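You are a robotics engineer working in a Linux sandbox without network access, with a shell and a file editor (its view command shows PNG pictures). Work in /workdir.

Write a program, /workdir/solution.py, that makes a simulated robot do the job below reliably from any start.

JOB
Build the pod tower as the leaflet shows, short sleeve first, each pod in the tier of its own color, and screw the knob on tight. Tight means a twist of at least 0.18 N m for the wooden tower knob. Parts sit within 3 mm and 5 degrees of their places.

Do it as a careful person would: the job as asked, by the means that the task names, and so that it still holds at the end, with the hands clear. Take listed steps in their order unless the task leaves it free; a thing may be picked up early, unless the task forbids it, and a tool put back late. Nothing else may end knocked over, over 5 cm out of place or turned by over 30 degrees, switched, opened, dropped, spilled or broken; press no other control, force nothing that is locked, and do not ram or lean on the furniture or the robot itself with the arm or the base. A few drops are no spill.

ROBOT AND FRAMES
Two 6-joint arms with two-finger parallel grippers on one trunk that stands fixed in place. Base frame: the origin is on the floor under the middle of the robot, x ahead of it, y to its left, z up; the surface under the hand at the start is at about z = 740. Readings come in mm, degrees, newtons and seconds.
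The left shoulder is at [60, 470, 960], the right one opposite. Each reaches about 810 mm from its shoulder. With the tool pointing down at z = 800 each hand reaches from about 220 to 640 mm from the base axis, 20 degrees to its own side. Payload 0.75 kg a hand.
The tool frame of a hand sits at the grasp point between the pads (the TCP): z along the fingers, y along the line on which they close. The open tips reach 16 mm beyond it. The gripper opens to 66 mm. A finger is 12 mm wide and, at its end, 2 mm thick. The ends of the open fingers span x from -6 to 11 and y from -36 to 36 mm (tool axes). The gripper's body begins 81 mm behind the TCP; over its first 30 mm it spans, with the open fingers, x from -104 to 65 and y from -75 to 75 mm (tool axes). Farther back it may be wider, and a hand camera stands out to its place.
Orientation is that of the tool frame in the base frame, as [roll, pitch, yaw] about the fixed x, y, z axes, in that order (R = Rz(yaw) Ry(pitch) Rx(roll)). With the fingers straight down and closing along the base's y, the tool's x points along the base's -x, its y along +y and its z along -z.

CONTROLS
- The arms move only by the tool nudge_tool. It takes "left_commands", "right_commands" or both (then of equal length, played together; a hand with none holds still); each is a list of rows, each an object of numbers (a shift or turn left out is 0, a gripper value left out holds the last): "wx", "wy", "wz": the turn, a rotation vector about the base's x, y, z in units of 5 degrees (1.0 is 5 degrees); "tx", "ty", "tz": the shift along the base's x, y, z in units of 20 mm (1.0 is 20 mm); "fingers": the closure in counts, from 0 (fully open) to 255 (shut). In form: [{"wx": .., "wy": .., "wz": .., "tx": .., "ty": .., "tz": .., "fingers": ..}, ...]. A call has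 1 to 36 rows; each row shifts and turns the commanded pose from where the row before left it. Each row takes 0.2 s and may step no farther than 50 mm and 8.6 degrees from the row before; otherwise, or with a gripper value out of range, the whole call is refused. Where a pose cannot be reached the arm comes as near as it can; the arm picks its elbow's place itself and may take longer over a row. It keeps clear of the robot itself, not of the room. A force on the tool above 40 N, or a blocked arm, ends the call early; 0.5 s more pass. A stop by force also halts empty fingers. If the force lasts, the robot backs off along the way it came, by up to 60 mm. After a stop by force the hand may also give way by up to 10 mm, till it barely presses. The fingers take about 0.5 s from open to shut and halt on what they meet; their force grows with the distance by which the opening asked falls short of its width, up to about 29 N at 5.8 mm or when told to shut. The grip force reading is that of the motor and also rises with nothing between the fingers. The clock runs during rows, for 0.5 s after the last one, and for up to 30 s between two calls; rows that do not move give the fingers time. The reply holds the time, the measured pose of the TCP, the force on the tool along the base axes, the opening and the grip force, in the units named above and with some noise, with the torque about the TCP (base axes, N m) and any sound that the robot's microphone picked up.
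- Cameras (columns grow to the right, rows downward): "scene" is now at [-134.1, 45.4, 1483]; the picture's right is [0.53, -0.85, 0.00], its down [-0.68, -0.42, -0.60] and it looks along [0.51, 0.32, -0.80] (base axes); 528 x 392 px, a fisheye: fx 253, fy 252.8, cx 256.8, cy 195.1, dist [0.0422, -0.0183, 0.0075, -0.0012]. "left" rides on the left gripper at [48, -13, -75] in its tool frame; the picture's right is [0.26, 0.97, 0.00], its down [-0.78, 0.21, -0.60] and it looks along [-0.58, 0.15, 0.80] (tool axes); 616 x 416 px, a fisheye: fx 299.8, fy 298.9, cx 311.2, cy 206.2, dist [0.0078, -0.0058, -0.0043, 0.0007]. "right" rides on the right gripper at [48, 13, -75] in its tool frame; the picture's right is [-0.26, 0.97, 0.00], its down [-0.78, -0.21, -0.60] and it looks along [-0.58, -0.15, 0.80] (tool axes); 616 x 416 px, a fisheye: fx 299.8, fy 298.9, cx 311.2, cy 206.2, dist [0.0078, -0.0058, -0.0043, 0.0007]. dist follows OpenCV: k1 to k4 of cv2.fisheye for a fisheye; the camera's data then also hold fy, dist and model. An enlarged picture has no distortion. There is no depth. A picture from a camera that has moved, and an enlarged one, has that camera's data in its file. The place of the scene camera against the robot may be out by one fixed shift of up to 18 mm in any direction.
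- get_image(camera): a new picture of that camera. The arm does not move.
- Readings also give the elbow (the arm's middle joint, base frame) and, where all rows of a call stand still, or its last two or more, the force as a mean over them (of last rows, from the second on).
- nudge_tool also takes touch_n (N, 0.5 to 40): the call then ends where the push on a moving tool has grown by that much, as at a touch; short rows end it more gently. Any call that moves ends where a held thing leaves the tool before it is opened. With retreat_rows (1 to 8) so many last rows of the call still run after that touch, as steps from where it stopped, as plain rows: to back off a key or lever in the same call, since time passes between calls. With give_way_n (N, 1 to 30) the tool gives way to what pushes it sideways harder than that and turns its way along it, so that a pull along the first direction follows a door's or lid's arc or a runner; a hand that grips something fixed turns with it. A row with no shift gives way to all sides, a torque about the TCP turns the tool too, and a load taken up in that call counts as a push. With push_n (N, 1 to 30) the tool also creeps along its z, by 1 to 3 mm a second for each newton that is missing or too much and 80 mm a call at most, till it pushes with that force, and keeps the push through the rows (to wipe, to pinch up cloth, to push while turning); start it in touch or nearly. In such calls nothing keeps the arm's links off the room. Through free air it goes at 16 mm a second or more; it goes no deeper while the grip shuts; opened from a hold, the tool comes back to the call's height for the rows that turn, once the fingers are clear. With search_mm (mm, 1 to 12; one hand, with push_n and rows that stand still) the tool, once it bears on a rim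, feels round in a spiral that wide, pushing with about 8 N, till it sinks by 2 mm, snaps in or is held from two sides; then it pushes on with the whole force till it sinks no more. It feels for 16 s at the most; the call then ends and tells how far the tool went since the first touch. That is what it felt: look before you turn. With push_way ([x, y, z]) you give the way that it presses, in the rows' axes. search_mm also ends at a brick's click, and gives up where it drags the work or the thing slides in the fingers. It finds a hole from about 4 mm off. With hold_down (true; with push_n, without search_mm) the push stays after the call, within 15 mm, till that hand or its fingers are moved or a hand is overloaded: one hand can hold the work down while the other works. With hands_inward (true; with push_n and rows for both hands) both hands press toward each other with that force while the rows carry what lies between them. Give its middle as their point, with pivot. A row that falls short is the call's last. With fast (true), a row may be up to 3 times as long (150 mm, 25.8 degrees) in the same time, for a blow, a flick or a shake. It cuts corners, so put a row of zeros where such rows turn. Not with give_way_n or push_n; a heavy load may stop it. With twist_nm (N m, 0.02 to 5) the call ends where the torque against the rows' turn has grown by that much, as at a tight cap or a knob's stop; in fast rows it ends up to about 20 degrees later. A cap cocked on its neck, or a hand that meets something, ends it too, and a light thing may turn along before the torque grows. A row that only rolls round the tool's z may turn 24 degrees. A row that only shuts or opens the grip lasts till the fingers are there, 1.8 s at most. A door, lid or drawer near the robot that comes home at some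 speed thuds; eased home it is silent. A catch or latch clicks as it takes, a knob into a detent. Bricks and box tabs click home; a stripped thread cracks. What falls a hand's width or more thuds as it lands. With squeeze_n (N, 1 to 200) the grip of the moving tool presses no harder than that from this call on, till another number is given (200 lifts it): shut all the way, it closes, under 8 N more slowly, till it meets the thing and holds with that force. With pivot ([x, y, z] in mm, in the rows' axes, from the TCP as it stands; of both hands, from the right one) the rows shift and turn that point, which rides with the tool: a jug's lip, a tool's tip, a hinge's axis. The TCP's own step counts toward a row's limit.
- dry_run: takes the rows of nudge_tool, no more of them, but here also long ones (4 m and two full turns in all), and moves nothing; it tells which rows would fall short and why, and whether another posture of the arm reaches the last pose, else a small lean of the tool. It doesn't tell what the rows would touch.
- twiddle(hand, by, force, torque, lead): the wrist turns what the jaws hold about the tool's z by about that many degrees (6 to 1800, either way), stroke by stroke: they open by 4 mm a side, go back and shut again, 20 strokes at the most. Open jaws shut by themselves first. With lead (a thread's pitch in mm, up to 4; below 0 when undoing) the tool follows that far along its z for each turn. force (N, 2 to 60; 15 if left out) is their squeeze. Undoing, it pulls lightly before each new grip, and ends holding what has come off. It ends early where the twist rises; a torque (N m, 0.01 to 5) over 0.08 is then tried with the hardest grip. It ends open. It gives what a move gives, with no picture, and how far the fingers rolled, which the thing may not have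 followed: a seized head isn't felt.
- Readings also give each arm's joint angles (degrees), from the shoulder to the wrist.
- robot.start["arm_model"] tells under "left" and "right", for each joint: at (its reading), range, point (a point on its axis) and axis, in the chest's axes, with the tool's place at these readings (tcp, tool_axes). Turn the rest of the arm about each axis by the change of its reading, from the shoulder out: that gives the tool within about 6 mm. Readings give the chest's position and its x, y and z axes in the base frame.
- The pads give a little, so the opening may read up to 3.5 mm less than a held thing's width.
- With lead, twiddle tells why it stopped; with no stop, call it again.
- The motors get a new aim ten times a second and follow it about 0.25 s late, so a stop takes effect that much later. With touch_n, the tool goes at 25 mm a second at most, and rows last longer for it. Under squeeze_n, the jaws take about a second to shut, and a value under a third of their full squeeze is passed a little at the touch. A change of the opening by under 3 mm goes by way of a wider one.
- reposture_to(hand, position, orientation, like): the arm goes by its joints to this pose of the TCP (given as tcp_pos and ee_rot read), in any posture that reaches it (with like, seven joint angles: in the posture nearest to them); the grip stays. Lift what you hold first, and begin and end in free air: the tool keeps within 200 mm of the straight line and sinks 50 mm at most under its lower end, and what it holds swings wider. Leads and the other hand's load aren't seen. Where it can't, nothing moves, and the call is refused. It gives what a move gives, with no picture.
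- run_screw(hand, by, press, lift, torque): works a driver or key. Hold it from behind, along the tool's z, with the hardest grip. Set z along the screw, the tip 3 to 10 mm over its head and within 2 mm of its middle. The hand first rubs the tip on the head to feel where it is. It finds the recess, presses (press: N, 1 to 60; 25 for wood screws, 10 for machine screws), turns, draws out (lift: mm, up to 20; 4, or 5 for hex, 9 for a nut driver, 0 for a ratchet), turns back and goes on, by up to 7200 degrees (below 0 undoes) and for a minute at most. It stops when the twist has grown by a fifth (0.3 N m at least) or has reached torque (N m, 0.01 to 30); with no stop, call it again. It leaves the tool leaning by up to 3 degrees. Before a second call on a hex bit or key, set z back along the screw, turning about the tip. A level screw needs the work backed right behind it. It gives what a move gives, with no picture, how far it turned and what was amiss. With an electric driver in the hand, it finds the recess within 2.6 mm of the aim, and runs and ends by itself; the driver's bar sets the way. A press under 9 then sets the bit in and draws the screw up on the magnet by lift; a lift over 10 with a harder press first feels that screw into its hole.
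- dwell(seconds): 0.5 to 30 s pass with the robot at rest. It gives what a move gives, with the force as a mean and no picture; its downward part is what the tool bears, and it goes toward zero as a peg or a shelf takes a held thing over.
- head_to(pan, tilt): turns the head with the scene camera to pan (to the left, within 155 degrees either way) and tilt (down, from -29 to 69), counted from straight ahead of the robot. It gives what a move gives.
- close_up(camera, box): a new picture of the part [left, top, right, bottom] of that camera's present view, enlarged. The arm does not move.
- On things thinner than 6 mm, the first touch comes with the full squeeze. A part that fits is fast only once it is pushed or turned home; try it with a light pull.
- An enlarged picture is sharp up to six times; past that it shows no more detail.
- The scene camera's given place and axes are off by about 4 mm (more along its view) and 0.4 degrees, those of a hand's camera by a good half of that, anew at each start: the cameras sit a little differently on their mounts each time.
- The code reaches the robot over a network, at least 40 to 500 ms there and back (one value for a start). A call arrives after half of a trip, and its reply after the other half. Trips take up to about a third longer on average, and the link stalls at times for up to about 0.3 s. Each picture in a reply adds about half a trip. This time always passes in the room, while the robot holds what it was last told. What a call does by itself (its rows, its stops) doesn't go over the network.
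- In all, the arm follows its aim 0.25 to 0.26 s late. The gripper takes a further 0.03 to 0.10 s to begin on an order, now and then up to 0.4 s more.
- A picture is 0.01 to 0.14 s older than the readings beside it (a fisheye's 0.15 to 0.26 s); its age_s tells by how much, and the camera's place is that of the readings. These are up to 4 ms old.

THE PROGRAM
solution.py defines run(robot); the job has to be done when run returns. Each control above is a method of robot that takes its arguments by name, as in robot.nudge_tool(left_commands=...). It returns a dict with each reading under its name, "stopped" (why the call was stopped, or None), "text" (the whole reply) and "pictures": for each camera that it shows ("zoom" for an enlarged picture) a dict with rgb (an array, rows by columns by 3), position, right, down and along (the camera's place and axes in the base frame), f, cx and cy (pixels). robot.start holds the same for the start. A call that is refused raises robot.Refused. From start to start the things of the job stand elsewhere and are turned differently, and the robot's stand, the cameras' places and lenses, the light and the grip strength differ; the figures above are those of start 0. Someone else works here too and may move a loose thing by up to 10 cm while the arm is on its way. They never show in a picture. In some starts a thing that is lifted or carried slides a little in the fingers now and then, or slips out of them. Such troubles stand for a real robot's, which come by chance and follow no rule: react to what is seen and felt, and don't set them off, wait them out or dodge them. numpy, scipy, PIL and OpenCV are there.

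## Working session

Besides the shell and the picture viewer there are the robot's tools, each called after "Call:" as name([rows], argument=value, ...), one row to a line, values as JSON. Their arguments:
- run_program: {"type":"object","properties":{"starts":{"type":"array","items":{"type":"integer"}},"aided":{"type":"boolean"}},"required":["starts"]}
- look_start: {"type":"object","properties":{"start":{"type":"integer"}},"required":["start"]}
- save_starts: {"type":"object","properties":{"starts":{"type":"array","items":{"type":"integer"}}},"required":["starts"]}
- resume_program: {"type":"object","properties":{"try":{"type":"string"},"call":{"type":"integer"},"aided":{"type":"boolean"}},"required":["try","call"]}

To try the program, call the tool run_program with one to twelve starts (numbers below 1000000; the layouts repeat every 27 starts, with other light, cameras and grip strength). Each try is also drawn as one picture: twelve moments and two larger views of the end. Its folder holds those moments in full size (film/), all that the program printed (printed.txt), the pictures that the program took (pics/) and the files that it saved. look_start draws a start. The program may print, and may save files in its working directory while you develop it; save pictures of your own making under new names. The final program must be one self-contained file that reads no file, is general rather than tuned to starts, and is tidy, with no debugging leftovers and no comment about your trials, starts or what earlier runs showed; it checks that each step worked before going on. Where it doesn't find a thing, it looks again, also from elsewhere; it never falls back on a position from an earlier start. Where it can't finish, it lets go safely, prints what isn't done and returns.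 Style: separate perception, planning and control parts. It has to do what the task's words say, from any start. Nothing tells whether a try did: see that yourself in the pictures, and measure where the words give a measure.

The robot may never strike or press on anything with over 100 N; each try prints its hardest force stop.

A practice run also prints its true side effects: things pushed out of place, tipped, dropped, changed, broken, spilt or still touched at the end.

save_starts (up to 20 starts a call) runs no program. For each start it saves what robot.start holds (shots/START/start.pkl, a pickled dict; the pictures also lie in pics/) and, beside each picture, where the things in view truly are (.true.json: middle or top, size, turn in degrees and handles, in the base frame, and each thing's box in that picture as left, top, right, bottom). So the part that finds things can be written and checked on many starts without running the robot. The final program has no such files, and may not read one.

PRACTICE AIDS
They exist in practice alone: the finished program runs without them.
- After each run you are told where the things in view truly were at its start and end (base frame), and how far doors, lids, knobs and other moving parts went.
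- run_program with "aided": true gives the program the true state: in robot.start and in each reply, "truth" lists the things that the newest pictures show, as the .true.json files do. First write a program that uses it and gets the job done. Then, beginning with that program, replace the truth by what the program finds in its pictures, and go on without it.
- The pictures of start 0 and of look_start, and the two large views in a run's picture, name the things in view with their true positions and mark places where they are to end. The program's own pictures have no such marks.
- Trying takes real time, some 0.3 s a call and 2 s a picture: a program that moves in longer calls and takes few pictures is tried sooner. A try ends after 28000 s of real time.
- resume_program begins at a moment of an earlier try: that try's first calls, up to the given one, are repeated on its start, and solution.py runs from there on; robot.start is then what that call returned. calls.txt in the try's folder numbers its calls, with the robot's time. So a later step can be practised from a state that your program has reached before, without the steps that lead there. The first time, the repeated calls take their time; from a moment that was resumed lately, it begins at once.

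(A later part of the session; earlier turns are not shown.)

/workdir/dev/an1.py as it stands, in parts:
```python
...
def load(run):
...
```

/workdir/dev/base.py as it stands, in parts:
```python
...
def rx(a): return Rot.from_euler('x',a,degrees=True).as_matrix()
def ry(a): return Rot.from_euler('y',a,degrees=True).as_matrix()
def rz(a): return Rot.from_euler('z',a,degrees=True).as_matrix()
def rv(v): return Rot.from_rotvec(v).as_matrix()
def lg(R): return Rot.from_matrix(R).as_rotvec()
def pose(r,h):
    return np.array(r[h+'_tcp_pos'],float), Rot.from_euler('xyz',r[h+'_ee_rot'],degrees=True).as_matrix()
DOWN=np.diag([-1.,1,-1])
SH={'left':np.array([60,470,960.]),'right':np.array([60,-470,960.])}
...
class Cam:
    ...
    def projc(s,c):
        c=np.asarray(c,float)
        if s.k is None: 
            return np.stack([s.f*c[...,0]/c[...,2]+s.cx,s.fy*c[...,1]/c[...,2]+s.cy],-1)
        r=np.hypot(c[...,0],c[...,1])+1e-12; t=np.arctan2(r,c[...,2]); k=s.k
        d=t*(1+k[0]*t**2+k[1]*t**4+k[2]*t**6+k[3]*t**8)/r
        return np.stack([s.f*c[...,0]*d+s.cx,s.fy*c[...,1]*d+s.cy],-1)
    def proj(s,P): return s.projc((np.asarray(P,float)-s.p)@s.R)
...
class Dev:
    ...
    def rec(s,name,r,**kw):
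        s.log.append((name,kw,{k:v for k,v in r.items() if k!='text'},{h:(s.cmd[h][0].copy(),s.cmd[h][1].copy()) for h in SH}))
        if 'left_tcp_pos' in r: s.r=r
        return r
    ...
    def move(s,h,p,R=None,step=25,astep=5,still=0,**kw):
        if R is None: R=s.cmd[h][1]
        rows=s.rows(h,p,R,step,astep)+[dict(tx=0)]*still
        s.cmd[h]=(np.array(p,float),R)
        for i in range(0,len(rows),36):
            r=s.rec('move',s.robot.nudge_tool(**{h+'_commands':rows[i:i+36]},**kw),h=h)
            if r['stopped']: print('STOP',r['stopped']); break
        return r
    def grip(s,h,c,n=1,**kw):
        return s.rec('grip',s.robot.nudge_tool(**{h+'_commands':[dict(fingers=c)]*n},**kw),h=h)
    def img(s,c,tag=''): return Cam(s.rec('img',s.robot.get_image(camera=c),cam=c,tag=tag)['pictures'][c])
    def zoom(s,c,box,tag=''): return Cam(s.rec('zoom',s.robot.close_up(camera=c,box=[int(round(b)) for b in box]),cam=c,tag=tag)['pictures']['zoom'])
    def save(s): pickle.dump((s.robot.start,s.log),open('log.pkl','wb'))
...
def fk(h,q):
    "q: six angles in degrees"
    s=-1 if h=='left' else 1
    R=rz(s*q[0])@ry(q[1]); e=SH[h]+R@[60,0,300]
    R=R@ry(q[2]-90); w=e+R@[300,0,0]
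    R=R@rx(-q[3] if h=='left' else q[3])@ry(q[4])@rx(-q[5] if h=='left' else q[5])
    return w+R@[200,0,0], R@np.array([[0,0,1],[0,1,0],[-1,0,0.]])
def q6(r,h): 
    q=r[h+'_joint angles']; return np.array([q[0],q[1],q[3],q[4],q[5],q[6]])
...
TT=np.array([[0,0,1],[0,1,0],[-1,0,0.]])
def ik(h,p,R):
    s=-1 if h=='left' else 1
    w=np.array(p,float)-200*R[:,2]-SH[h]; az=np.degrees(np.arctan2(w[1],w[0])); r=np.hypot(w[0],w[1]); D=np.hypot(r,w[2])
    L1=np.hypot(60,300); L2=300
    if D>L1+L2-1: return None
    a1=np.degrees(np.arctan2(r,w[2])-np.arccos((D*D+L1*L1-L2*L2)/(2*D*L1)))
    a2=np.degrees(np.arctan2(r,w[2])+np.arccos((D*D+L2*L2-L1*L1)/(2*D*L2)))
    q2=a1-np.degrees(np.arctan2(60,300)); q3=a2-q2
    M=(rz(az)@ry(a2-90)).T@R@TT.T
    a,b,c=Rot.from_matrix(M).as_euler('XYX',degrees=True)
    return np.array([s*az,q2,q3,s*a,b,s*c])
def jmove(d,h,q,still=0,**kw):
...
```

```bash
cd /workdir/dev; cat > an2.py <<'E'
from an1 import *
import sys
def frames(h,q):
    s=-1 if h=='left' else 1
    R=rz(s*q[0]); ax=[s*np.array([0,0,1.]),R[:,1]]; pt=[SH[h],SH[h]]
    R=R@ry(q[1]); e=SH[h]+R@[60,0,300]; ax.append(R[:,1]); pt.append(e)
    R=R@ry(q[2]-90); w=e+R@[300,0,0]; ax.append(s*R[:,0]); pt.append(w)
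    R=R@rx(s*q[3]); ax.append(R[:,1]); pt.append(w)
    R=R@ry(q[4]); ax.append(s*R[:,0]); pt.append(w)
    ax=np.array(ax); pt=np.array(pt); t=w+200*R[:,0]
    ms=[(0.8,(SH[h]+e)/2,1),(0.6,e+(w-e)*0.55,2),(0.25,w,3),(0.7,w+(t-w)*0.4,5)]
    tau=np.array([sum(m*9.81*np.cross((c-pt[j])/1000,[0,0,-1])@ax[j] for m,c,k in ms if k>=j) for j in range(6)])
    return ax,pt,tau
def fit(run,h,use,verbose=True):
    pods,D=load(run) if isinstance(run,str) else run
    D=[d for d in D if d['h']==h and d['res'] and len(d['res'][1])>=2 and d['res'][3]<0.5]
    P=np.array([p[1] for p in pods])
    for d in D: d['fr']=frames(h,d['q'])
    names=dict(off=6,comp=6,back=6,toolp=3,toolr=3,basep=3,baser=3,lm=16,wr=6)
    sig=dict(off=3,comp=1,back=0.5,toolp=20,toolr=3,basep=5,baser=1,lm=0.3,wr=3)
    sl={};n=0
    for k in use: sl[k]=slice(n,n+names[k]); n+=names[k]
    def get(x,k): return x[sl[k]] if k in sl else np.zeros(names[k])
    def true(x,d):
        ax,pt,tau=d['fr']; p,R=d['pose']; cam=d['cam']
        dq=np.radians(get(x,'off')+get(x,'comp')*tau+get(x,'back')*np.sign(d['dq']))
        A=np.eye(3); b=np.zeros(3)
        for j in range(6):
            Q=rv(ax[j]*dq[j]); b=b+A@(pt[j]-Q@pt[j]); A=A@Q
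        Q=rv(R@np.radians(get(x,'toolr'))); b=b+A@(p-Q@p+R@get(x,'toolp')); A=A@Q
        Q=rv(ax.T@np.radians(get(x,'wr'))); b=b+A@(p-Q@p); A=A@Q
        Q=rv(np.radians(get(x,'baser'))); A=Q@A; b=Q@(b-SH[h])+SH[h]+get(x,'basep')
        return A,b
    def res(x):
        PP=P+np.c_[get(x,'lm').reshape(8,2),np.zeros(8)]; o=[]
        for d in D:
            A,b=true(x,d); cam=d['cam']
            o.append((cam.projc((PP[d['res'][1]]-(A@cam.p+b))@(A@cam.R))-d['res'][2]).ravel()/0.2)
        return np.r_[np.concatenate(o),np.concatenate([x[sl[k]]/sig[k] for k in use])]
    r=least_squares(res,np.zeros(n),loss='soft_l1',f_scale=2)
    e=r.fun[:-n]*0.2
    print(h,use,len(D),'rms px %.3f med %.3f'%(np.sqrt((e**2).mean()),np.median(abs(e))))
    if verbose:
        for k in use:
            if k!='lm': print('    ',k,r.x[sl[k]])
    return r,D,true
if __name__=='__main__':
  for run in sys.argv[1:]:
    data=load(run)
    for h in SH:
        for use in (['off','lm'],['off','toolp','toolr','lm'],['off','comp','toolp','toolr','lm'],['off','comp','back','toolp','toolr','lm'],['off','comp','back','toolp','toolr','basep','baser','wr','lm']):
            fit(data,h,use)
E
time python3 an2.py 007_start22 007_start49
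```

```text
left ['off', 'lm'] 31 rms px 0.920 med 0.551
     off [ 0.72 -0.65  0.37 -3.11  0.86 -0.44]
left ['off', 'toolp', 'toolr', 'lm'] 31 rms px 0.278 med 0.181
     off [ 0.75 -0.17  0.28 -3.03  0.76  1.81]
     toolp [ 0.57  0.51 -3.01]
     toolr [-0.19 -0.08  2.2 ]
left ['off', 'comp', 'toolp', 'toolr', 'lm'] 31 rms px 0.258 med 0.162
     off [ 0.79  0.89 -0.23 -3.05  0.99  0.68]
     comp [-0.   -0.08 -0.04 -0.38 -0.23 -0.  ]
     toolp [ 1.18  0.79 -4.33]
     toolr [-0.12 -0.2   1.12]
left ['off', 'comp', 'back', 'toolp', 'toolr', 'lm'] 31 rms px 0.254 med 0.140
     off [ 0.8   0.92 -0.24 -3.04  0.99  0.89]
     comp [-0.   -0.08 -0.05 -0.33 -0.2  -0.  ]
     back [-0.02 -0.    0.01  0.01  0.01  0.01]
     toolp [ 1.15  0.77 -4.39]
     toolr [-0.11 -0.2   1.33]
left ['off', 'comp', 'back', 'toolp', 'toolr', 'basep', 'baser', 'wr', 'lm'] 31 rms px 0.162 med 0.104
     off [ 0.88 -0.39  0.37 -2.87  1.14  0.75]
     comp [-0.   -0.01 -0.04 -0.16 -0.16 -0.  ]
     back [-0.   -0.01 -0.    0.01  0.01  0.  ]
     toolp [ 0.73  0.8  -4.13]
     toolr [-0.12 -0.14  1.89]
     basep [ 5.47 -3.11 -0.62]
     baser [ 0.25  0.36 -0.1 ]
     wr [-0.    0.01  0.01 -0.19 -0.26  0.74]
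right ['off', 'lm'] 31 rms px 1.203 med 0.651
     off [-0.22  0.37 -0.15  1.22  0.63 -3.52]
right ['off', 'toolp', 'toolr', 'lm'] 31 rms px 0.243 med 0.154
     off [-0.52 -0.   -0.14  1.42  0.89 -0.39]
     toolp [-2.7   0.16  4.92]
     toolr [ 0.03  0.06 -3.44]
right ['off', 'comp', 'toolp', 'toolr', 'lm'] 31 rms px 0.214 med 0.131
     off [-0.52  0.24 -0.43  1.44  0.99 -0.24]
     comp [-0.   -0.03  0.04  0.22 -0.04 -0.  ]
     toolp [-2.63  0.37  5.01]
     toolr [ 0.07  0.04 -3.58]
right ['off', 'comp', 'back', 'toolp', 'toolr', 'lm'] 31 rms px 0.209 med 0.135
     off [-0.52  0.22 -0.42  1.44  0.98 -0.39]
     comp [ 0.   -0.03  0.04  0.16 -0.02 -0.  ]
     back [-0.   -0.    0.   -0.01  0.01 -0.01]
     toolp [-2.65  0.37  5.04]
     toolr [ 0.07  0.05 -3.44]
right ['off', 'comp', 'back', 'toolp', 'toolr', 'basep', 'baser', 'wr', 'lm'] 31 rms px 0.159 med 0.098
     off [-0.41 -0.55 -0.11  1.52  1.01  2.26]
     comp [ 0.    0.01  0.01 -0.17 -0.22  0.  ]
     back [-0.   -0.   -0.01 -0.   -0.   -0.01]
     toolp [-2.69  0.51  3.87]
     toolr [ 0.06  0.07 -2.69]
     basep [ 2.66 -0.09 -1.37]
     baser [-0.12  0.42 -0.05]
     wr [ 0.1   0.08  0.08 -0.09 -0.05 -3.31]
left ['off', 'lm'] 30 rms px 1.033 med 0.580
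     off [ 0.75  0.35 -0.52 -3.18  1.08 -0.4 ]
left ['off', 'toolp', 'toolr', 'lm'] 30 rms px 0.262 med 0.175
     off [ 0.74 -0.1   0.19 -3.01  0.8   0.08]
     toolp [-1.91 -0.21  1.47]
     toolr [-0.28 -0.06  0.25]
left ['off', 'comp', 'toolp', 'toolr', 'lm'] 30 rms px 0.211 med 0.124
     off [ 0.79  0.88 -0.33 -3.04  1.01  0.02]
     comp [-0.   -0.08 -0.02 -0.41 -0.19 -0.  ]
     toolp [-1.4   0.03  0.33]
     toolr [-0.22 -0.16  0.21]
left ['off', 'comp', 'back', 'toolp', 'toolr', 'lm'] 30 rms px 0.204 med 0.116
     off [ 0.81  0.82 -0.38 -3.04  0.99  0.06]
     comp [ 0.   -0.07 -0.01 -0.34 -0.2   0.  ]
     back [-0.02 -0.01 -0.    0.   -0.01 -0.02]
     toolp [-1.52 -0.01  0.55]
     toolr [-0.24 -0.14  0.25]
left ['off', 'comp', 'back', 'toolp', 'toolr', 'basep', 'baser', 'wr', 'lm'] 30 rms px 0.131 med 0.081
     off [ 0.87 -0.38  0.18 -2.87  0.92  0.32]
     comp [ 0.    0.    0.03 -0.09 -0.13  0.  ]
     back [ 0.   -0.01 -0.01  0.   -0.01 -0.01]
     toolp [-1.79  0.19  0.98]
     toolr [-0.19 -0.12 -0.28]
     basep [ 4.9  -2.71 -0.33]
     baser [ 0.09  0.32 -0.1 ]
     wr [-0.11  0.01  0.01 -0.24 -0.   -0.83]
right ['off', 'lm'] 31 rms px 0.791 med 0.496
     off [-0.72  0.19 -0.65  1.29  1.21 -3.84]
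right ['off', 'toolp', 'toolr', 'lm'] 31 rms px 0.211 med 0.134
     off [-0.6   0.02 -0.18  1.38  0.93 -0.62]
     toolp [-0.04 -1.24 -0.57]
     toolr [ 0.21 -0.04 -3.16]
right ['off', 'comp', 'toolp', 'toolr', 'lm'] 31 rms px 0.175 med 0.117
     off [-0.6   0.3  -0.28  1.39  1.08 -2.62]
     comp [ 0.   -0.03 -0.04  0.26  0.11  0.  ]
     toolp [ 0.07 -1.   -0.5 ]
     toolr [ 0.27 -0.05 -1.16]
right ['off', 'comp', 'back', 'toolp', 'toolr', 'lm'] 31 rms px 0.167 med 0.108
     off [-0.6   0.27 -0.28  1.4   1.07 -3.03]
     comp [-0.   -0.02 -0.03  0.22  0.12  0.  ]
     back [-0.    0.01  0.01 -0.01  0.01 -0.01]
     toolp [ 0.03 -0.98 -0.44]
     toolr [ 0.27 -0.04 -0.74]
right ['off', 'comp', 'back', 'toolp', 'toolr', 'basep', 'baser', 'wr', 'lm'] 31 rms px 0.117 med 0.085
     off [-0.43 -0.36  0.02  1.47  0.94 -1.15]
     comp [ 0.    0.01 -0.03  0.11  0.11  0.  ]
     back [ 0.    0.    0.   -0.01  0.   -0.01]
     toolp [-0.14 -0.86 -0.78]
     toolr [ 0.3   0.01 -0.93]
     basep [ 2.81 -0.08 -0.88]
     baser [-0.01  0.22 -0.05]
     wr [ 0.2   0.04  0.04 -0.04  0.1  -1.52]
real	0m54.748s
user	1m12.159s
sys	0m0.414s
```

```bash
cd /workdir/dev; cat > e4.py <<'E'
def run(robot):
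    d=Dev(robot)
    for h in SH: d.cmd[h]=(d.cmd[h][0],DOWN)
    d.move('right',[300,-520,1060],DOWN)
    d.rec('head',robot.head_to(pan=10,tilt=30))
    h='left'
    C=np.array([-100,15,1520.]); p=np.array([420,120,1100.])
    v=(C-p)/np.linalg.norm(C-p)
    z=np.cross(v,[0,0,1.]); z/=np.linalg.norm(z)
    if z[1]>0: z=-z
    for name,R in (('y',np.c_[np.cross(v,z),v,z]),('-x',np.c_[-v,np.cross(z,-v),z]),('x',np.c_[v,np.cross(z,v),z]),('-y',np.c_[np.cross(-v,z),-v,z])):
        q=ik(h,p,R); print(name,q)
        if q is None or abs(q[5])>172 or abs(q[3])>172: continue
        jmove(d,h,q,still=2)
        for f in (0,170):
            d.grip(h,f,3); print(d.r['left_grip_width'])
            c=d.img('scene'); uv=c.proj(p-80*z)
            d.zoom('scene',[uv[0]-60,uv[1]-60,uv[0]+60,uv[1]+60],name)
    d.save()
E
cat base.py e4.py > ../solution.py
```

```text
(no output)
```

Call:
run_program(starts=[22])

```text
start 22: the program ran to its end; ended at 30 s after 23 calls; force stops 0; side effects: none; picture: runs/008_start22/film.png
truly, at the start (base frame, mm): pod tower foot middle [549.0, 51.0, 824.0], turned 78.0 degrees; short spacer sleeve middle [288.0, 333.0, 754.0], turned 109.0 degrees; red tower tier middle [549.0, 231.0, 752.0], turned -90.0 degrees; dark roast pod middle [370.0, 460.0, 762.0], turned -122.0 degrees; dark roast pod middle [296.0, 25.0, 762.0], turned 87.0 degrees; dark roast pod middle [410.0, -199.0, 762.0], turned 163.0 degrees; dark roast pod middle [423.0, 340.0, 762.0], turned 176.0 degrees; long spacer sleeve middle [390.0, 130.0, 767.0], turned 108.0 degrees; green tower tier middle [569.0, -173.0, 752.0], turned -167.0 degrees; decaf pod middle [439.0, -107.0, 762.0], turned 122.0 degrees; decaf pod middle [295.0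, 153.0, 762.0], turned -168.0 degrees; decaf pod middle [357.0, 239.0, 762.0], turned -116.0 degrees; decaf pod middle [311.0, -143.0, 762.0], turned -65.0 degrees; brass ferrule middle [357.0, 75.0, 746.0], turned 13.0 degrees; wooden tower knob middle [433.0, 24.0, 757.0], turned -70.0 degrees; leaflet middle [768.0, 4.0, 873.0], turned -86.0 degrees
truly, at the end (base frame, mm): pod tower foot middle [549.0, 51.0, 824.0], turned 78.0 degrees; short spacer sleeve middle [288.0, 333.0, 754.0], turned 109.0 degrees; red tower tier middle [549.0, 231.0, 752.0], turned -90.0 degrees; dark roast pod middle [370.0, 460.0, 762.0], turned -122.0 degrees; dark roast pod middle [296.0, 25.0, 762.0], turned 87.0 degrees; dark roast pod middle [410.0, -199.0, 762.0], turned 163.0 degrees; dark roast pod middle [423.0, 340.0, 762.0], turned 176.0 degrees; long spacer sleeve middle [390.0, 130.0, 767.0], turned 108.0 degrees; green tower tier middle [569.0, -173.0, 752.0], turned -167.0 degrees; decaf pod middle [439.0, -107.0, 762.0], turned 122.0 degrees; decaf pod middle [295.0, 153.0, 762.0], turned -168.0 degrees; decaf pod middle [357.0, 239.0, 762.0], turned -116.0 degrees; decaf pod middle [311.0, -143.0, 762.0], turned -65.0 degrees; brass ferrule middle [357.0, 75.0, 746.0], turned 13.0 degrees; wooden tower knob middle [433.0, 24.0, 757.0], turned -70.0 degrees; whole shallot middle [322.0, -451.0, 755.0], turned -20.0 degrees
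y [ 25.663938     6.97068624 113.13982212 110.76328709  58.56256475
  92.3554292 ]
66.1
21.5
-x [  25.663938      6.97068624  113.13982212  110.76328709   58.56256475
 -177.6445708 ]
x [ 25.663938     6.97068624 113.13982212 110.76328709  58.56256475
   2.3554292 ]
66.1
22.0
-y [ 25.663938     6.97068624 113.13982212 110.76328709  58.56256475
 -87.6445708 ]
66.1
22.3
```

```bash
cd /workdir/dev; python3 - <<'E'
from base import *
s,l=pickle.load(open('/workdir/runs/008_start22/log.pkl','rb'))
ims=[]
for n,kw,r,c in l:
    if n=='grip': last=r
    if n!='zoom': continue
    cam=Cam(r['pictures']['zoom']); p,R=pose(last,'left')
    ax=1 if kw['tag']=='x' else 0
    S=2.2; a=np.arange(-140,140,1/S); z=np.arange(-230,40,1/S); A,Z=np.meshgrid(a,z)
    P=p+A[...,None]*R[:,ax]+Z[...,None]*R[:,2]
    uv=cam.proj(P).astype(np.float32); im=cv2.remap(cam.rgb,uv[...,0],uv[...,1],cv2.INTER_CUBIC)
    im=(255*(im/255.)**0.55).astype(np.uint8)
    for t in range(-140,140,20):
        x=int((t+140)*S); im[:,x]=im[:,x]*0.7+[70,0,0]; cv2.putText(im,str(t),(x,10),0,0.35,(0,0,255))
    for t in range(-220,40,20):
        y=int((t+230)*S); im[y]=im[y]*0.7+[70,0,0]; cv2.putText(im,str(t),(0,y),0,0.35,(0,0,255))
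    ims.append(im)
cv2.imwrite('../m1.png',np.vstack([np.hstack(ims[0::2]),np.hstack(ims[1::2])])[...,::-1])
E
```

```text
(no output)
```

View /workdir/m1.png

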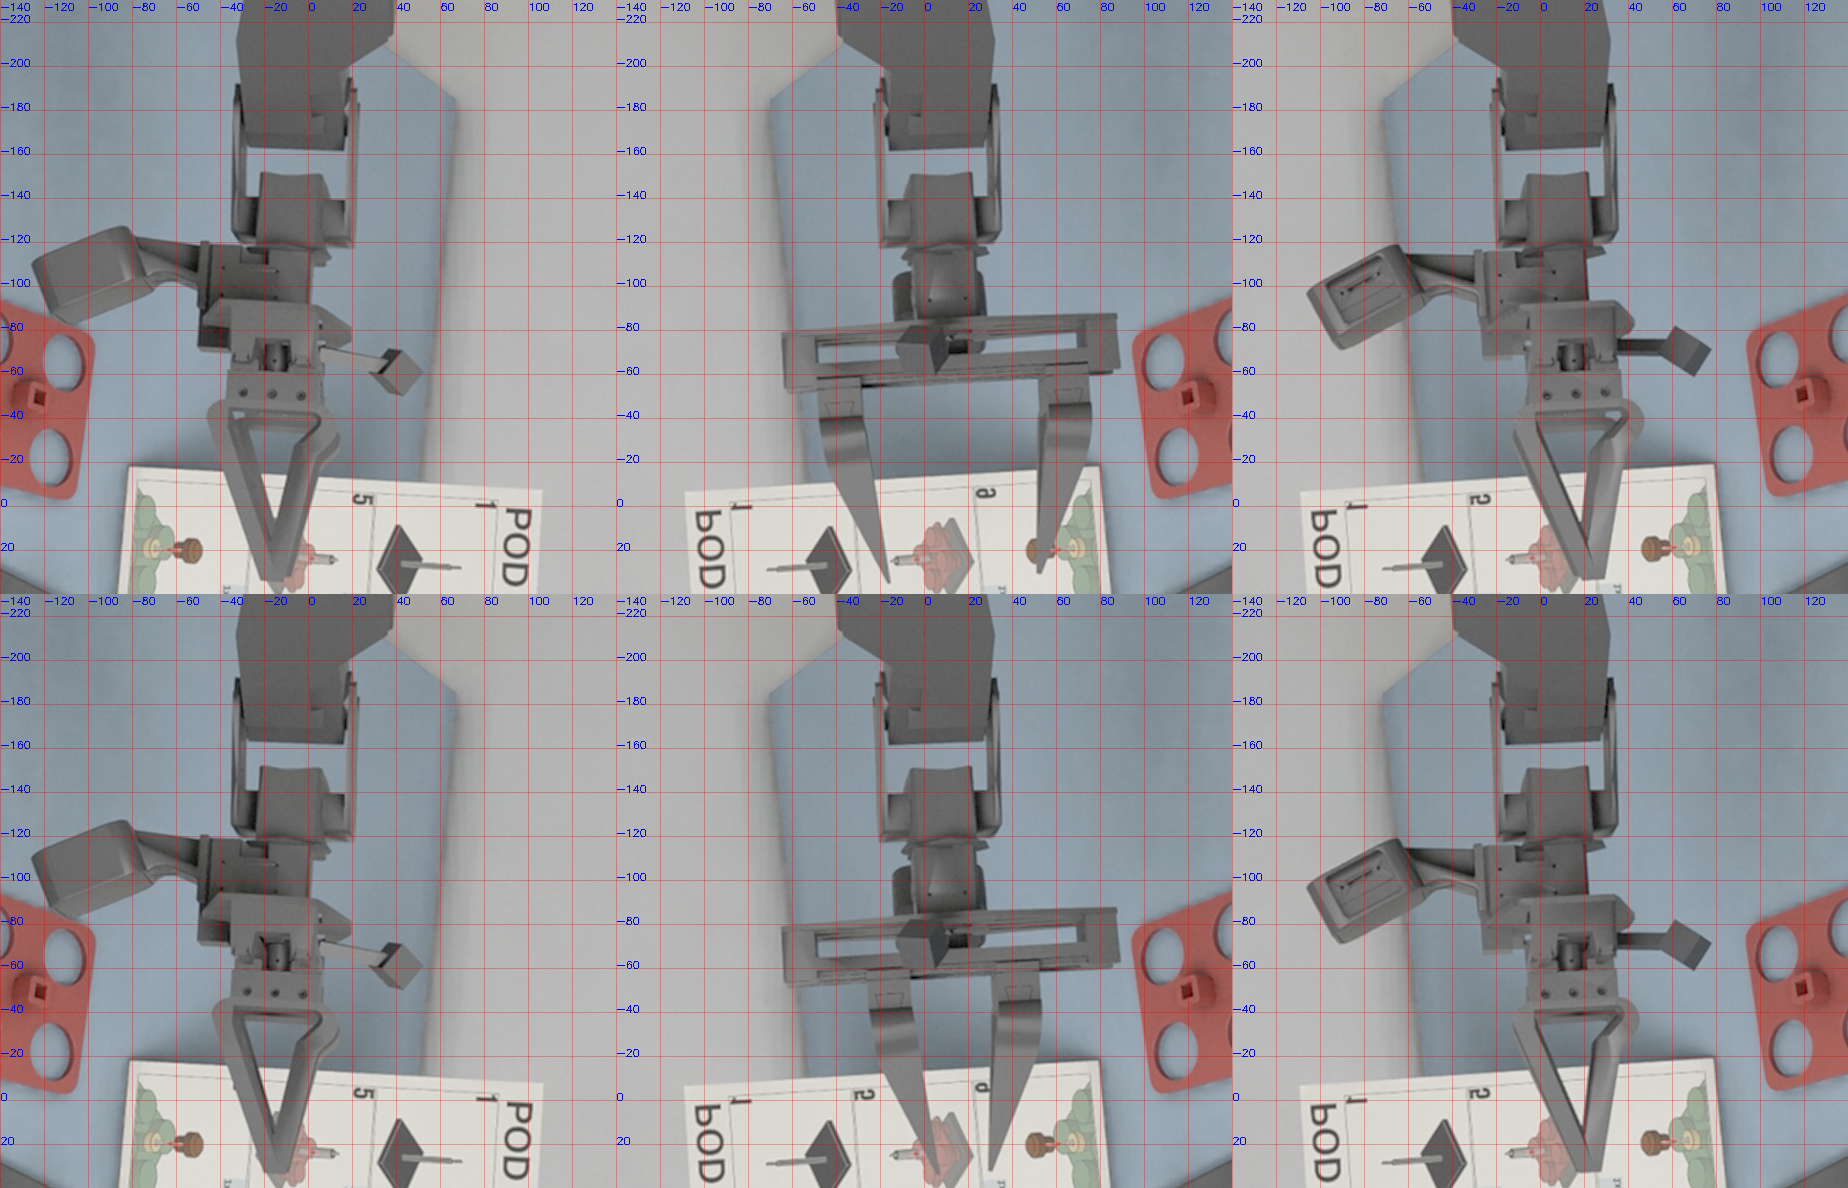

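```bash
cd /workdir/dev; cat > an3.py <<'E'
from an2 import *
D=[]
for run in ('007_start22','007_start49'):
    s,l=pickle.load(open(f'/workdir/runs/{run}/log.pkl','rb'))
    last=None
    for i,(n,kw,r,c) in enumerate(l):
        if n=='img':
            h=kw['cam']; cam=Cam(r['pictures'][h]); cam.rgb=None
            mv=l[i-1][2]
            prev=[x for x in l[:i-1] if x[0]=='move'][-1]
            D.append(dict(run=run,h=h,q=q6(mv,h),pose=pose(mv,h),cam=cam,cmd=c[h],prevcmd=prev[3][h],keys=list(r)))
print(D[0]['keys'])
def fk2(h,q,x):
    s=-1 if h=='left' else 1
    R=rz(s*q[0])@ry(q[1]); e=SH[h]+[0,0,x[4]]+R@[x[0],0,x[1]]
    R=R@ry(q[2]-90); w=e+R@[x[2],0,0]
    R=R@rx(s*q[3])@ry(q[4])@rx(s*q[5])
    R=R@TT
    return w+R@[x[5],x[6],x[3]], R@rv(np.radians(x[7:10]))
f=lambda x:np.concatenate([np.r_[fk2(d['h'],d['q'],x)[0]-d['pose'][0],5*np.degrees(lg(fk2(d['h'],d['q'],x)[1].T@d['pose'][1]))] for d in D])
r=least_squares(f,[60,300,300,200,0,0,0,0,0,0]); print(r.x,r.fun.reshape(-1,6).std(0))
for h in SH:
    A=np.array([d['pose'][1].T@(d['cam'].p-d['pose'][0]) for d in D if d['h']==h]); print(h,A.mean(0),A.std(0))
    Rs=Rot.from_matrix([d['pose'][1].T@d['cam'].R for d in D if d['h']==h]); m=Rs.mean(); print(np.array2string(m.as_matrix().T,precision=4),np.degrees((Rs*m.inv()).as_rotvec()).std(0),np.array2string(m.as_rotvec(),precision=4))
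for run in ('007_start22','007_start49'):
  for h in SH:
    E=[d for d in D if d['h']==h and d['run']==run]
    lag=np.array([ik(h,*d['cmd'])-ik(h,*d['pose']) for d in E]); dq=np.array([ik(h,*d['cmd'])-ik(h,*d['prevcmd']) for d in E]); tau=np.array([frames(h,d['q'])[2] for d in E])
    print(run,h)
    for j in range(6):
        ok=abs(dq[:,j])>2.5
        X=np.c_[np.ones(len(E)),np.sign(dq[:,j]),tau[:,j]][ok]
        co=np.linalg.lstsq(X,lag[ok,j],rcond=None)[0]; print('  ',j,co,(X@co-lag[ok,j]).std().round(3),tau[:,j].mean().round(2))
E
python3 an3.py
```

```text
['stopped', 'taken', 'truth', 'pictures']
[ 59.61 299.94 299.96 199.71   0.03  -0.03  -0.01   0.01  -0.04   0.  ] [0.22 0.2  0.29 0.22 0.25 0.33]
left [ 48.02 -12.44 -75.22] [0.35 0.46 0.22]
[[ 0.2551  0.9669 -0.0005]
 [-0.7757  0.2044 -0.5971]
 [-0.5773  0.1527  0.8022]] [0.04 0.05 0.06] [-0.5444 -0.4187  1.2652]
right [ 48.02  12.48 -75.71] [0.43 0.47 0.21]
[[-0.2568  0.9665  0.0003]
 [-0.7753 -0.2059 -0.5971]
 [-0.577  -0.1536  0.8022]] [0.05 0.04 0.06] [-0.4482 -0.5833  1.7599]
007_start22 left
   0 [-0.13  0.08  0.  ] 0.237 0.0
   1 [ 0.94  0.73 -0.22] 0.234 5.47
   2 [-2.22  0.48  0.65] 0.265 3.54
   3 [ 0.07  0.12 -0.38] 0.173 -0.0
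   4 [-0.85  0.19 -1.13] 0.214 0.01
   5 [-0.15  0.14  0.  ] 0.32 -0.0
007_start22 right
   0 [0.39 0.13 0.  ] 0.161 0.0
   1 [ 1.99  0.7  -0.41] 0.436 5.69
   2 [-3.    0.25  1.2 ] 0.568 3.52
   3 [-0.39  0.12 -3.58] 0.374 -0.03
   4 [-2.05  0.13 -1.21] 0.523 0.01
   5 [ 0.49  0.39 -0.  ] 0.595 -0.0
007_start49 left
   0 [-0.01  0.08  0.  ] 0.105 0.0
   1 [ 0.88  0.76 -0.27] 0.263 5.5
   2 [-2.72  0.35  0.98] 0.252 3.54
   3 [ 0.04  0.12 -2.22] 0.113 -0.0
   4 [-1.23  0.12 -0.92] 0.168 0.01
   5 [0.1  0.28 0.  ] 0.3 0.0
007_start49 right
   0 [0.27 0.08 0.  ] 0.136 0.0
   1 [ 2.09  0.72 -0.42] 0.338 5.69
   2 [-2.45  0.25  1.02] 0.558 3.52
   3 [-0.3  0.1 -4.2] 0.414 -0.03
   4 [-1.99  0.09 -1.26] 0.424 0.01
   5 [ 0.35  0.4  -0.  ] 0.661 -0.0
```

```bash
cd /workdir/dev; sed -i 's/R@\[60,0,300\]/R@[59.6,0,300]/; s/R@\[200,0,0\]/R@[199.7,0,0]/; s/-200\*R\[:,2\]/-199.7*R[:,2]/; s/np.hypot(60,300)/np.hypot(59.6,300)/; s/np.arctan2(60,300)/np.arctan2(59.6,300)/' base.py; cat >> an3.py <<'E'
print()
for run in ('007_start22','007_start49'):
  for h in SH:
    E=[d for d in D if d['h']==h and d['run']==run]
    qm=np.array([ik(h,*d['pose']) for d in E]); dq=np.array([ik(h,*d['cmd'])-ik(h,*d['prevcmd']) for d in E]); tau=np.array([frames(h,d['q'])[2] for d in E])
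    ok=abs(dq)>2.5
    def f(x):
        lag=np.array([ik(h,d['cmd'][0]+x[:3],d['cmd'][1]@rv(np.radians(x[3:6]))) for d in E])-qm
        return np.r_[((lag-x[6:12]*np.sign(dq)-x[12:18]*tau)*ok).ravel(),x[12:18]*0.01]
    r=least_squares(f,np.zeros(18)); print(run,h,r.x[:6],'delta',r.x[6:12],'g',r.x[12:],'res',r.fun[:-6].reshape(-1,6).std(0))
E
python3 an3.py | tail -5
```

```text
007_start22 left [-0.99 -0.38  5.79  0.01 -0.23  0.04] delta [0.1  0.65 0.48 0.1  0.16 0.17] g [-0.   -0.15 -0.11 -0.71 -0.97  0.  ] res [0.19 0.17 0.21 0.14 0.15 0.3 ]
007_start22 right [ 1.27 -0.65 11.28 -0.43 -0.24 -0.14] delta [0.12 0.62 0.33 0.09 0.13 0.2 ] g [-0.   -0.16 -0.1  -1.36 -0.74  0.  ] res [0.14 0.2  0.21 0.12 0.15 0.2 ]
007_start49 left [ 1.35 -0.91  6.54 -0.03 -0.05  0.1 ] delta [0.03 0.63 0.45 0.11 0.15 0.23] g [-0.   -0.13 -0.14 -1.19 -0.83  0.  ] res [0.09 0.17 0.17 0.11 0.13 0.17]
007_start49 right [ 0.61 -0.07 10.76 -0.32 -0.16 -0.22] delta [0.07 0.64 0.35 0.1  0.12 0.19] g [-0.   -0.15 -0.11 -1.32 -0.96  0.  ] res [0.11 0.15 0.16 0.16 0.19 0.26]
```

```bash
cd /workdir/dev; cat > an4.py <<'E'
from an2 import *
def prep(run,h):
    pods,D=load(run)
    D=[d for d in D if d['h']==h and d['res'] and len(d['res'][1])>=2 and d['res'][3]<0.5]
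    P=np.array([p[1] for p in pods]); obs=[]
    MR={'left':rv([-0.5444,-0.4187,1.2652]),'right':rv([-0.4482,-0.5833,1.7599])}[h]; MP=np.array([48,-12.46 if h=='left' else 12.46,-75.45])
    for k,d in enumerate(D):
        cam=d['cam']; x=d['res'][0]; R=cam.R@MR.T; p=cam.p-R@MP; d['q']=ik(h,p,R); d['tau']=frames(h,d['q'])[2]
        a=np.linspace(0,2*np.pi,40,endpoint=False)
        for i,u in zip(d['res'][1],d['res'][2]):
            pr=lambda X:cam.projc((X-cam.p-x[:3])@(rv(x[3:])@cam.R))
            m=cv2.moments(pr(P[i]+12*np.c_[np.cos(a),np.sin(a),0*a]).astype(np.float32))
            obs.append((k,i,u-(np.array([m['m10'],m['m01']])/m['m00']-pr(P[i]))))
    return P,D,obs,MR,MP
def rot(ax,a):
    return Rot.from_rotvec(np.outer(np.radians(a),np.eye(3)[ax])).as_matrix()
SPEC=dict(off=(6,3),comp=(6,0.5),camp=(3,4),camr=(3,0.4),basep=(3,5),baser=(2,0.5),lm=(16,0.3),link=(3,5),twist=(4,0.5),lat=(2,3),gain=(6,0.01),sin=(12,0.3),foc=(3,1.0))
def fit(data,h,use):
    P,D,obs,MR,MP=data; s=-1 if h=='left' else 1
    Q=np.array([d['q'] for d in D]); T=np.array([d['tau'] for d in D]); K=np.array([o[0] for o in obs]); I=np.array([o[1] for o in obs]); U=np.array([o[2] for o in obs])
    sl={};n=0
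    for k in use: sl[k]=slice(n,n+SPEC[k][0]); n+=SPEC[k][0]
    def res(x):
        g=lambda k:x[sl[k]] if k in sl else np.zeros(SPEC[k][0])
        q=Q+g('off')+g('comp')*T+g('gain')*(Q-Q.mean(0))+g('sin')[:6]*np.sin(np.radians(Q))+g('sin')[6:]*np.cos(np.radians(Q)); L=g('link'); tw=g('twist')
        R=rv(np.radians(np.r_[g('baser'),0]))@rot(2,s*q[:,0]); p=SH[h]+g('basep')+R@[L[0],g('lat')[0],0]
        R=R@rx(tw[0])@rot(1,q[:,1]); p=p+R@[59.6,0,300+L[1]]
        R=R@rz(tw[1])@rot(1,q[:,2]-90); p=p+R@[300+L[2],0,0]
        R=R@rz(tw[2])@rot(0,s*q[:,3])@rot(1,q[:,4]); p=p+R@[0,g('lat')[1],0]; R=R@rz(tw[3])@rot(0,s*q[:,5]); p=p+R@[199.7,0,0]; R=R@TT
        c=p+R@(MP+g('camp')); Rc=R@rv(np.radians(g('camr')))@MR
        PP=P+np.c_[g('lm').reshape(8,2),np.zeros(8)]
        cam=D[0]['cam']; uv=cam.projc(np.einsum('nji,nj->ni',Rc[K],PP[I]-c[K]))
        uv=uv+(uv-[cam.cx,cam.cy])*g('foc')[0]/100+g('foc')[1:]
        return np.r_[(uv-U).ravel()/0.1,np.concatenate([x[sl[k]]/SPEC[k][1] for k in use])]
    r=least_squares(res,np.zeros(n),loss='soft_l1',f_scale=2); e=r.fun[:-n]*0.1
    print(h,[u for u in use],'rms %.3f med %.3f'%(np.sqrt((e**2).mean()),np.median(abs(e))))
    print('      ',*[f'{k} {r.x[sl[k]]*(100 if k=="gain" else 1)}' for k in use if k!='lm'])
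if __name__=='__main__':
  for run in sys.argv[1:]:
    for h in SH:
        data=prep(run,h); b=['off','camp','camr','lm']
        for ex in ([],['basep'],['link'],['basep','comp'],['basep','baser','comp'],['basep','baser','comp','link'],['basep','baser','comp','foc'],['basep','baser','comp','link','twist','lat','gain','foc']):
            fit(data,h,b+ex)
E
time python3 an4.py 007_start49
```

```text
left ['off', 'camp', 'camr', 'lm'] rms 0.207 med 0.139
       off [ 0.65  0.    0.2  -2.99  0.83 -0.16] camp [-1.68 -0.52  1.55] camr [-0.27 -0.1   0.01]
left ['off', 'camp', 'camr', 'lm', 'basep'] rms 0.159 med 0.098
       off [ 0.94 -0.15  0.19 -3.    0.94 -0.15] camp [-1.66 -0.44  1.29] camr [-0.27 -0.11  0.01] basep [ 3.78 -2.67 -1.62]
left ['off', 'camp', 'camr', 'lm', 'link'] rms 0.159 med 0.095
       off [ 0.78 -0.06  0.12 -3.    0.96 -0.16] camp [-1.26 -0.48  2.18] camr [-0.26 -0.13  0.01] link [0.61 2.01 2.12]
left ['off', 'camp', 'camr', 'lm', 'basep', 'comp'] rms 0.153 med 0.093
       off [ 0.93  0.05  0.06 -3.01  0.95 -0.15] camp [-1.53 -0.4   1.34] camr [-0.26 -0.14  0.01] basep [ 3.47 -2.46 -1.12] comp [-0.   -0.02  0.01 -0.01 -0.04  0.  ]
left ['off', 'camp', 'camr', 'lm', 'basep', 'baser', 'comp'] rms 0.150 med 0.086
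       off [ 0.93 -0.12  0.13 -3.01  0.96 -0.15] camp [-1.47 -0.42  1.13] camr [-0.26 -0.14  0.01] basep [ 4.   -2.7  -0.71] baser [0.1  0.19] comp [-0.   -0.01 -0.   -0.1  -0.08  0.  ]
left ['off', 'camp', 'camr', 'lm', 'basep', 'baser', 'comp', 'link'] rms 0.147 med 0.086
       off [ 0.93 -0.14  0.01 -3.    0.94 -0.15] camp [-1.54 -0.4   0.88] camr [-0.26 -0.14  0.01] basep [ 4.56 -3.38 -0.85] baser [0.16 0.23] comp [ 0.   -0.02  0.03 -0.15 -0.13  0.  ] link [-1.1  -0.46  0.11]
left ['off', 'camp', 'camr', 'lm', 'basep', 'baser', 'comp', 'foc'] rms 0.149 med 0.082
       off [ 0.93 -0.09  0.16 -3.01  0.96 -0.2 ] camp [-1.6  -0.5   1.06] camr [-0.22 -0.23  0.01] basep [ 4.03 -2.7  -0.65] baser [0.06 0.17] comp [-0.   -0.01 -0.01 -0.05 -0.05  0.  ] foc [ 0.03 -0.46  0.52]
left ['off', 'camp', 'camr', 'lm', 'basep', 'baser', 'comp', 'link', 'twist', 'lat', 'gain', 'foc'] rms 0.116 med 0.074
       off [ 0.88 -0.77  0.41 -3.11  0.98 -0.17] camp [-1.64 -0.18  0.58] camr [-0.19 -0.09  0.01] basep [ 4.67 -2.89 -1.32] baser [0.1 0.2] comp [ 0.    0.09 -0.08  0.11  0.17  0.  ] link [ 0.31 -1.22 -0.86] twist [-0.02 -0.05  0.01 -0.03] lat [-0.26 -0.57] gain [-0.02 -0.76  0.22  0.25  0.3  -0.07] foc [-0.03 -0.08 -0.3 ]
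right ['off', 'camp', 'camr', 'lm'] rms 0.223 med 0.136
       off [-0.59  0.06 -0.17  1.38  0.93 -3.73] camp [ 0.32 -0.91 -0.34] camr [ 0.23 -0.09 -0.05]
right ['off', 'camp', 'camr', 'lm', 'basep'] rms 0.174 med 0.121
       off [-0.47 -0.1  -0.26  1.39  1.11 -3.72] camp [ 0.19 -0.63 -0.82] camr [ 0.27 -0.06 -0.05] basep [ 1.87  0.14 -2.27]
right ['off', 'camp', 'camr', 'lm', 'link'] rms 0.196 med 0.130
       off [-0.59  0.06 -0.25  1.38  1.06 -3.72] camp [ 0.45 -0.64 -0.3 ] camr [ 0.28 -0.09 -0.05] link [-0.02  0.56  1.21]
right ['off', 'camp', 'camr', 'lm', 'basep', 'comp'] rms 0.156 med 0.106
       off [-0.47 -0.2  -0.16  1.39  1.18 -3.71] camp [ 0.23 -0.66 -1.86] camr [ 0.26 -0.07 -0.05] basep [ 1.98  0.15 -3.8 ] comp [ 0.    0.01 -0.03 -0.12 -0.32  0.  ]
right ['off', 'camp', 'camr', 'lm', 'basep', 'baser', 'comp'] rms 0.138 med 0.090
       off [-0.42 -0.16 -0.14  1.38  1.14 -3.68] camp [ 0.03 -0.59 -1.77] camr [ 0.28 -0.03 -0.05] basep [ 2.91 -0.3  -2.76] baser [0.09 0.18] comp [ 0.    0.01 -0.03 -0.08 -0.25  0.  ]
right ['off', 'camp', 'camr', 'lm', 'basep', 'baser', 'comp', 'link'] rms 0.138 med 0.087
       off [-0.42 -0.15 -0.1   1.38  1.13 -3.69] camp [-0.01 -0.63 -1.97] camr [ 0.27 -0.03 -0.05] basep [ 3.23  0.22 -3.08] baser [0.09 0.18] comp [-0.    0.   -0.04 -0.11 -0.25  0.  ] link [ 0.12 -0.39 -0.53]
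right ['off', 'camp', 'camr', 'lm', 'basep', 'baser', 'comp', 'foc'] rms 0.134 med 0.083
       off [-0.42 -0.09 -0.15  1.38  1.13 -3.65] camp [ 0.27 -0.62 -2.11] camr [ 0.32 -0.04 -0.05] basep [ 2.73 -0.48 -2.97] baser [0.19 0.12] comp [ 0.    0.01 -0.03  0.03 -0.14  0.  ] foc [ 0.2  -0.27  0.27]
right ['off', 'camp', 'camr', 'lm', 'basep', 'baser', 'comp', 'link', 'twist', 'lat', 'gain', 'foc'] rms 0.106 med 0.075
       off [-0.42  0.11 -0.01  1.4   0.93 -3.64] camp [ 0.27 -0.48 -1.56] camr [ 0.29  0.02 -0.05] basep [ 1.96 -2.14 -1.37] baser [0.37 0.02] comp [ 0.   -0.01 -0.    0.12  0.22 -0.  ] link [0.88 0.33 1.25] twist [-0.13 -0.01  0.1   0.07] lat [ 0.59 -0.32] gain [-0.3   0.04 -0.15 -0.08  0.09 -0.05] foc [ 0.37 -0.04  0.29]
real	0m11.533s
user	0m13.584s
sys	0m0.404s
```

```bash
cd /workdir/dev; python3 - <<'E'
from an4 import *
for h in SH:
    data=prep('007_start22',h); b=['off','camp','camr','lm']
    for ex in (['basep'],['basep','baser'],['basep','baser','comp'],['basep','sin'],['basep','gain']):
        fit(data,h,b+ex)
E
```

```text
left ['off', 'camp', 'camr', 'lm', 'basep'] rms 0.190 med 0.115
       off [ 1.   -0.19  0.31 -3.01  0.87 -0.39] camp [ 0.89  0.34 -3.2 ] camr [-0.18 -0.13  0.  ] basep [ 4.53 -2.52 -1.28]
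left ['off', 'camp', 'camr', 'lm', 'basep', 'baser'] rms 0.180 med 0.115
       off [ 0.99 -0.43  0.36 -3.    0.89 -0.39] camp [ 1.05  0.36 -2.98] camr [-0.17 -0.16  0.  ] basep [ 5.07 -2.98 -0.35] baser [0.18 0.23]
left ['off', 'camp', 'camr', 'lm', 'basep', 'baser', 'comp'] rms 0.179 med 0.113
       off [ 0.99 -0.42  0.36 -3.    0.91 -0.39] camp [ 1.1   0.38 -3.3 ] camr [-0.17 -0.17  0.  ] basep [ 5.07 -2.97 -0.66] baser [0.19 0.25] comp [-0.   -0.   -0.01 -0.07 -0.09  0.  ]
left ['off', 'camp', 'camr', 'lm', 'basep', 'sin'] rms 0.173 med 0.101
       off [ 1.06  0.    0.11 -2.82  0.91 -0.3 ] camp [ 0.9   0.34 -2.9 ] camr [-0.17 -0.14  0.  ] basep [ 4.13 -2.15 -1.11] sin [-0.04 -0.07  0.08 -0.03  0.01 -0.07 -0.04 -0.14 -0.01 -0.2   0.02 -0.1 ]
left ['off', 'camp', 'camr', 'lm', 'basep', 'gain'] rms 0.181 med 0.114
       off [ 1.   -0.1   0.2  -3.01  0.91 -0.38] camp [ 0.93  0.37 -3.01] camr [-0.18 -0.15  0.  ] basep [ 4.18 -2.27 -0.95] gain [-0.02 -0.1   0.   -0.07  0.   -0.06]
right ['off', 'camp', 'camr', 'lm', 'basep'] rms 0.215 med 0.128
       off [-0.45 -0.14 -0.2   1.45  1.02 -3.77] camp [-2.8   0.22  4.36] camr [ 0.06  0.07 -0.06] basep [ 0.93 -0.45 -2.33]
right ['off', 'camp', 'camr', 'lm', 'basep', 'baser'] rms 0.189 med 0.106
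       off [-0.4  -0.19 -0.16  1.44  0.99 -3.73] camp [-2.84  0.24  4.33] camr [ 0.07  0.08 -0.06] basep [ 2.44 -0.6  -0.33] baser [-0.01  0.38]
right ['off', 'camp', 'camr', 'lm', 'basep', 'baser', 'comp'] rms 0.171 med 0.101
       off [-0.41 -0.37 -0.23  1.43  1.05 -3.74] camp [-2.72  0.25  3.2 ] camr [ 0.06  0.05 -0.06] basep [ 2.68 -0.19 -2.01] baser [-0.07  0.41] comp [-0.    0.01  0.03 -0.3  -0.46  0.  ]
right ['off', 'camp', 'camr', 'lm', 'basep', 'sin'] rms 0.184 med 0.104
       off [-0.47  0.02 -0.32  1.29  0.93 -3.77] camp [-2.55  0.41  3.86] camr [ 0.08  0.03 -0.07] basep [ 1.13 -0.28 -2.64] sin [ 0.02 -0.    0.04  0.03  0.19  0.04  0.02 -0.09 -0.08  0.16 -0.12  0.06]
right ['off', 'camp', 'camr', 'lm', 'basep', 'gain'] rms 0.190 med 0.116
       off [-0.46 -0.2  -0.13  1.45  1.03 -3.77] camp [-2.63  0.31  3.99] camr [ 0.06  0.04 -0.06] basep [ 1.37  0.1  -2.97] gain [0.03 0.03 0.03 0.04 0.22 0.08]
```

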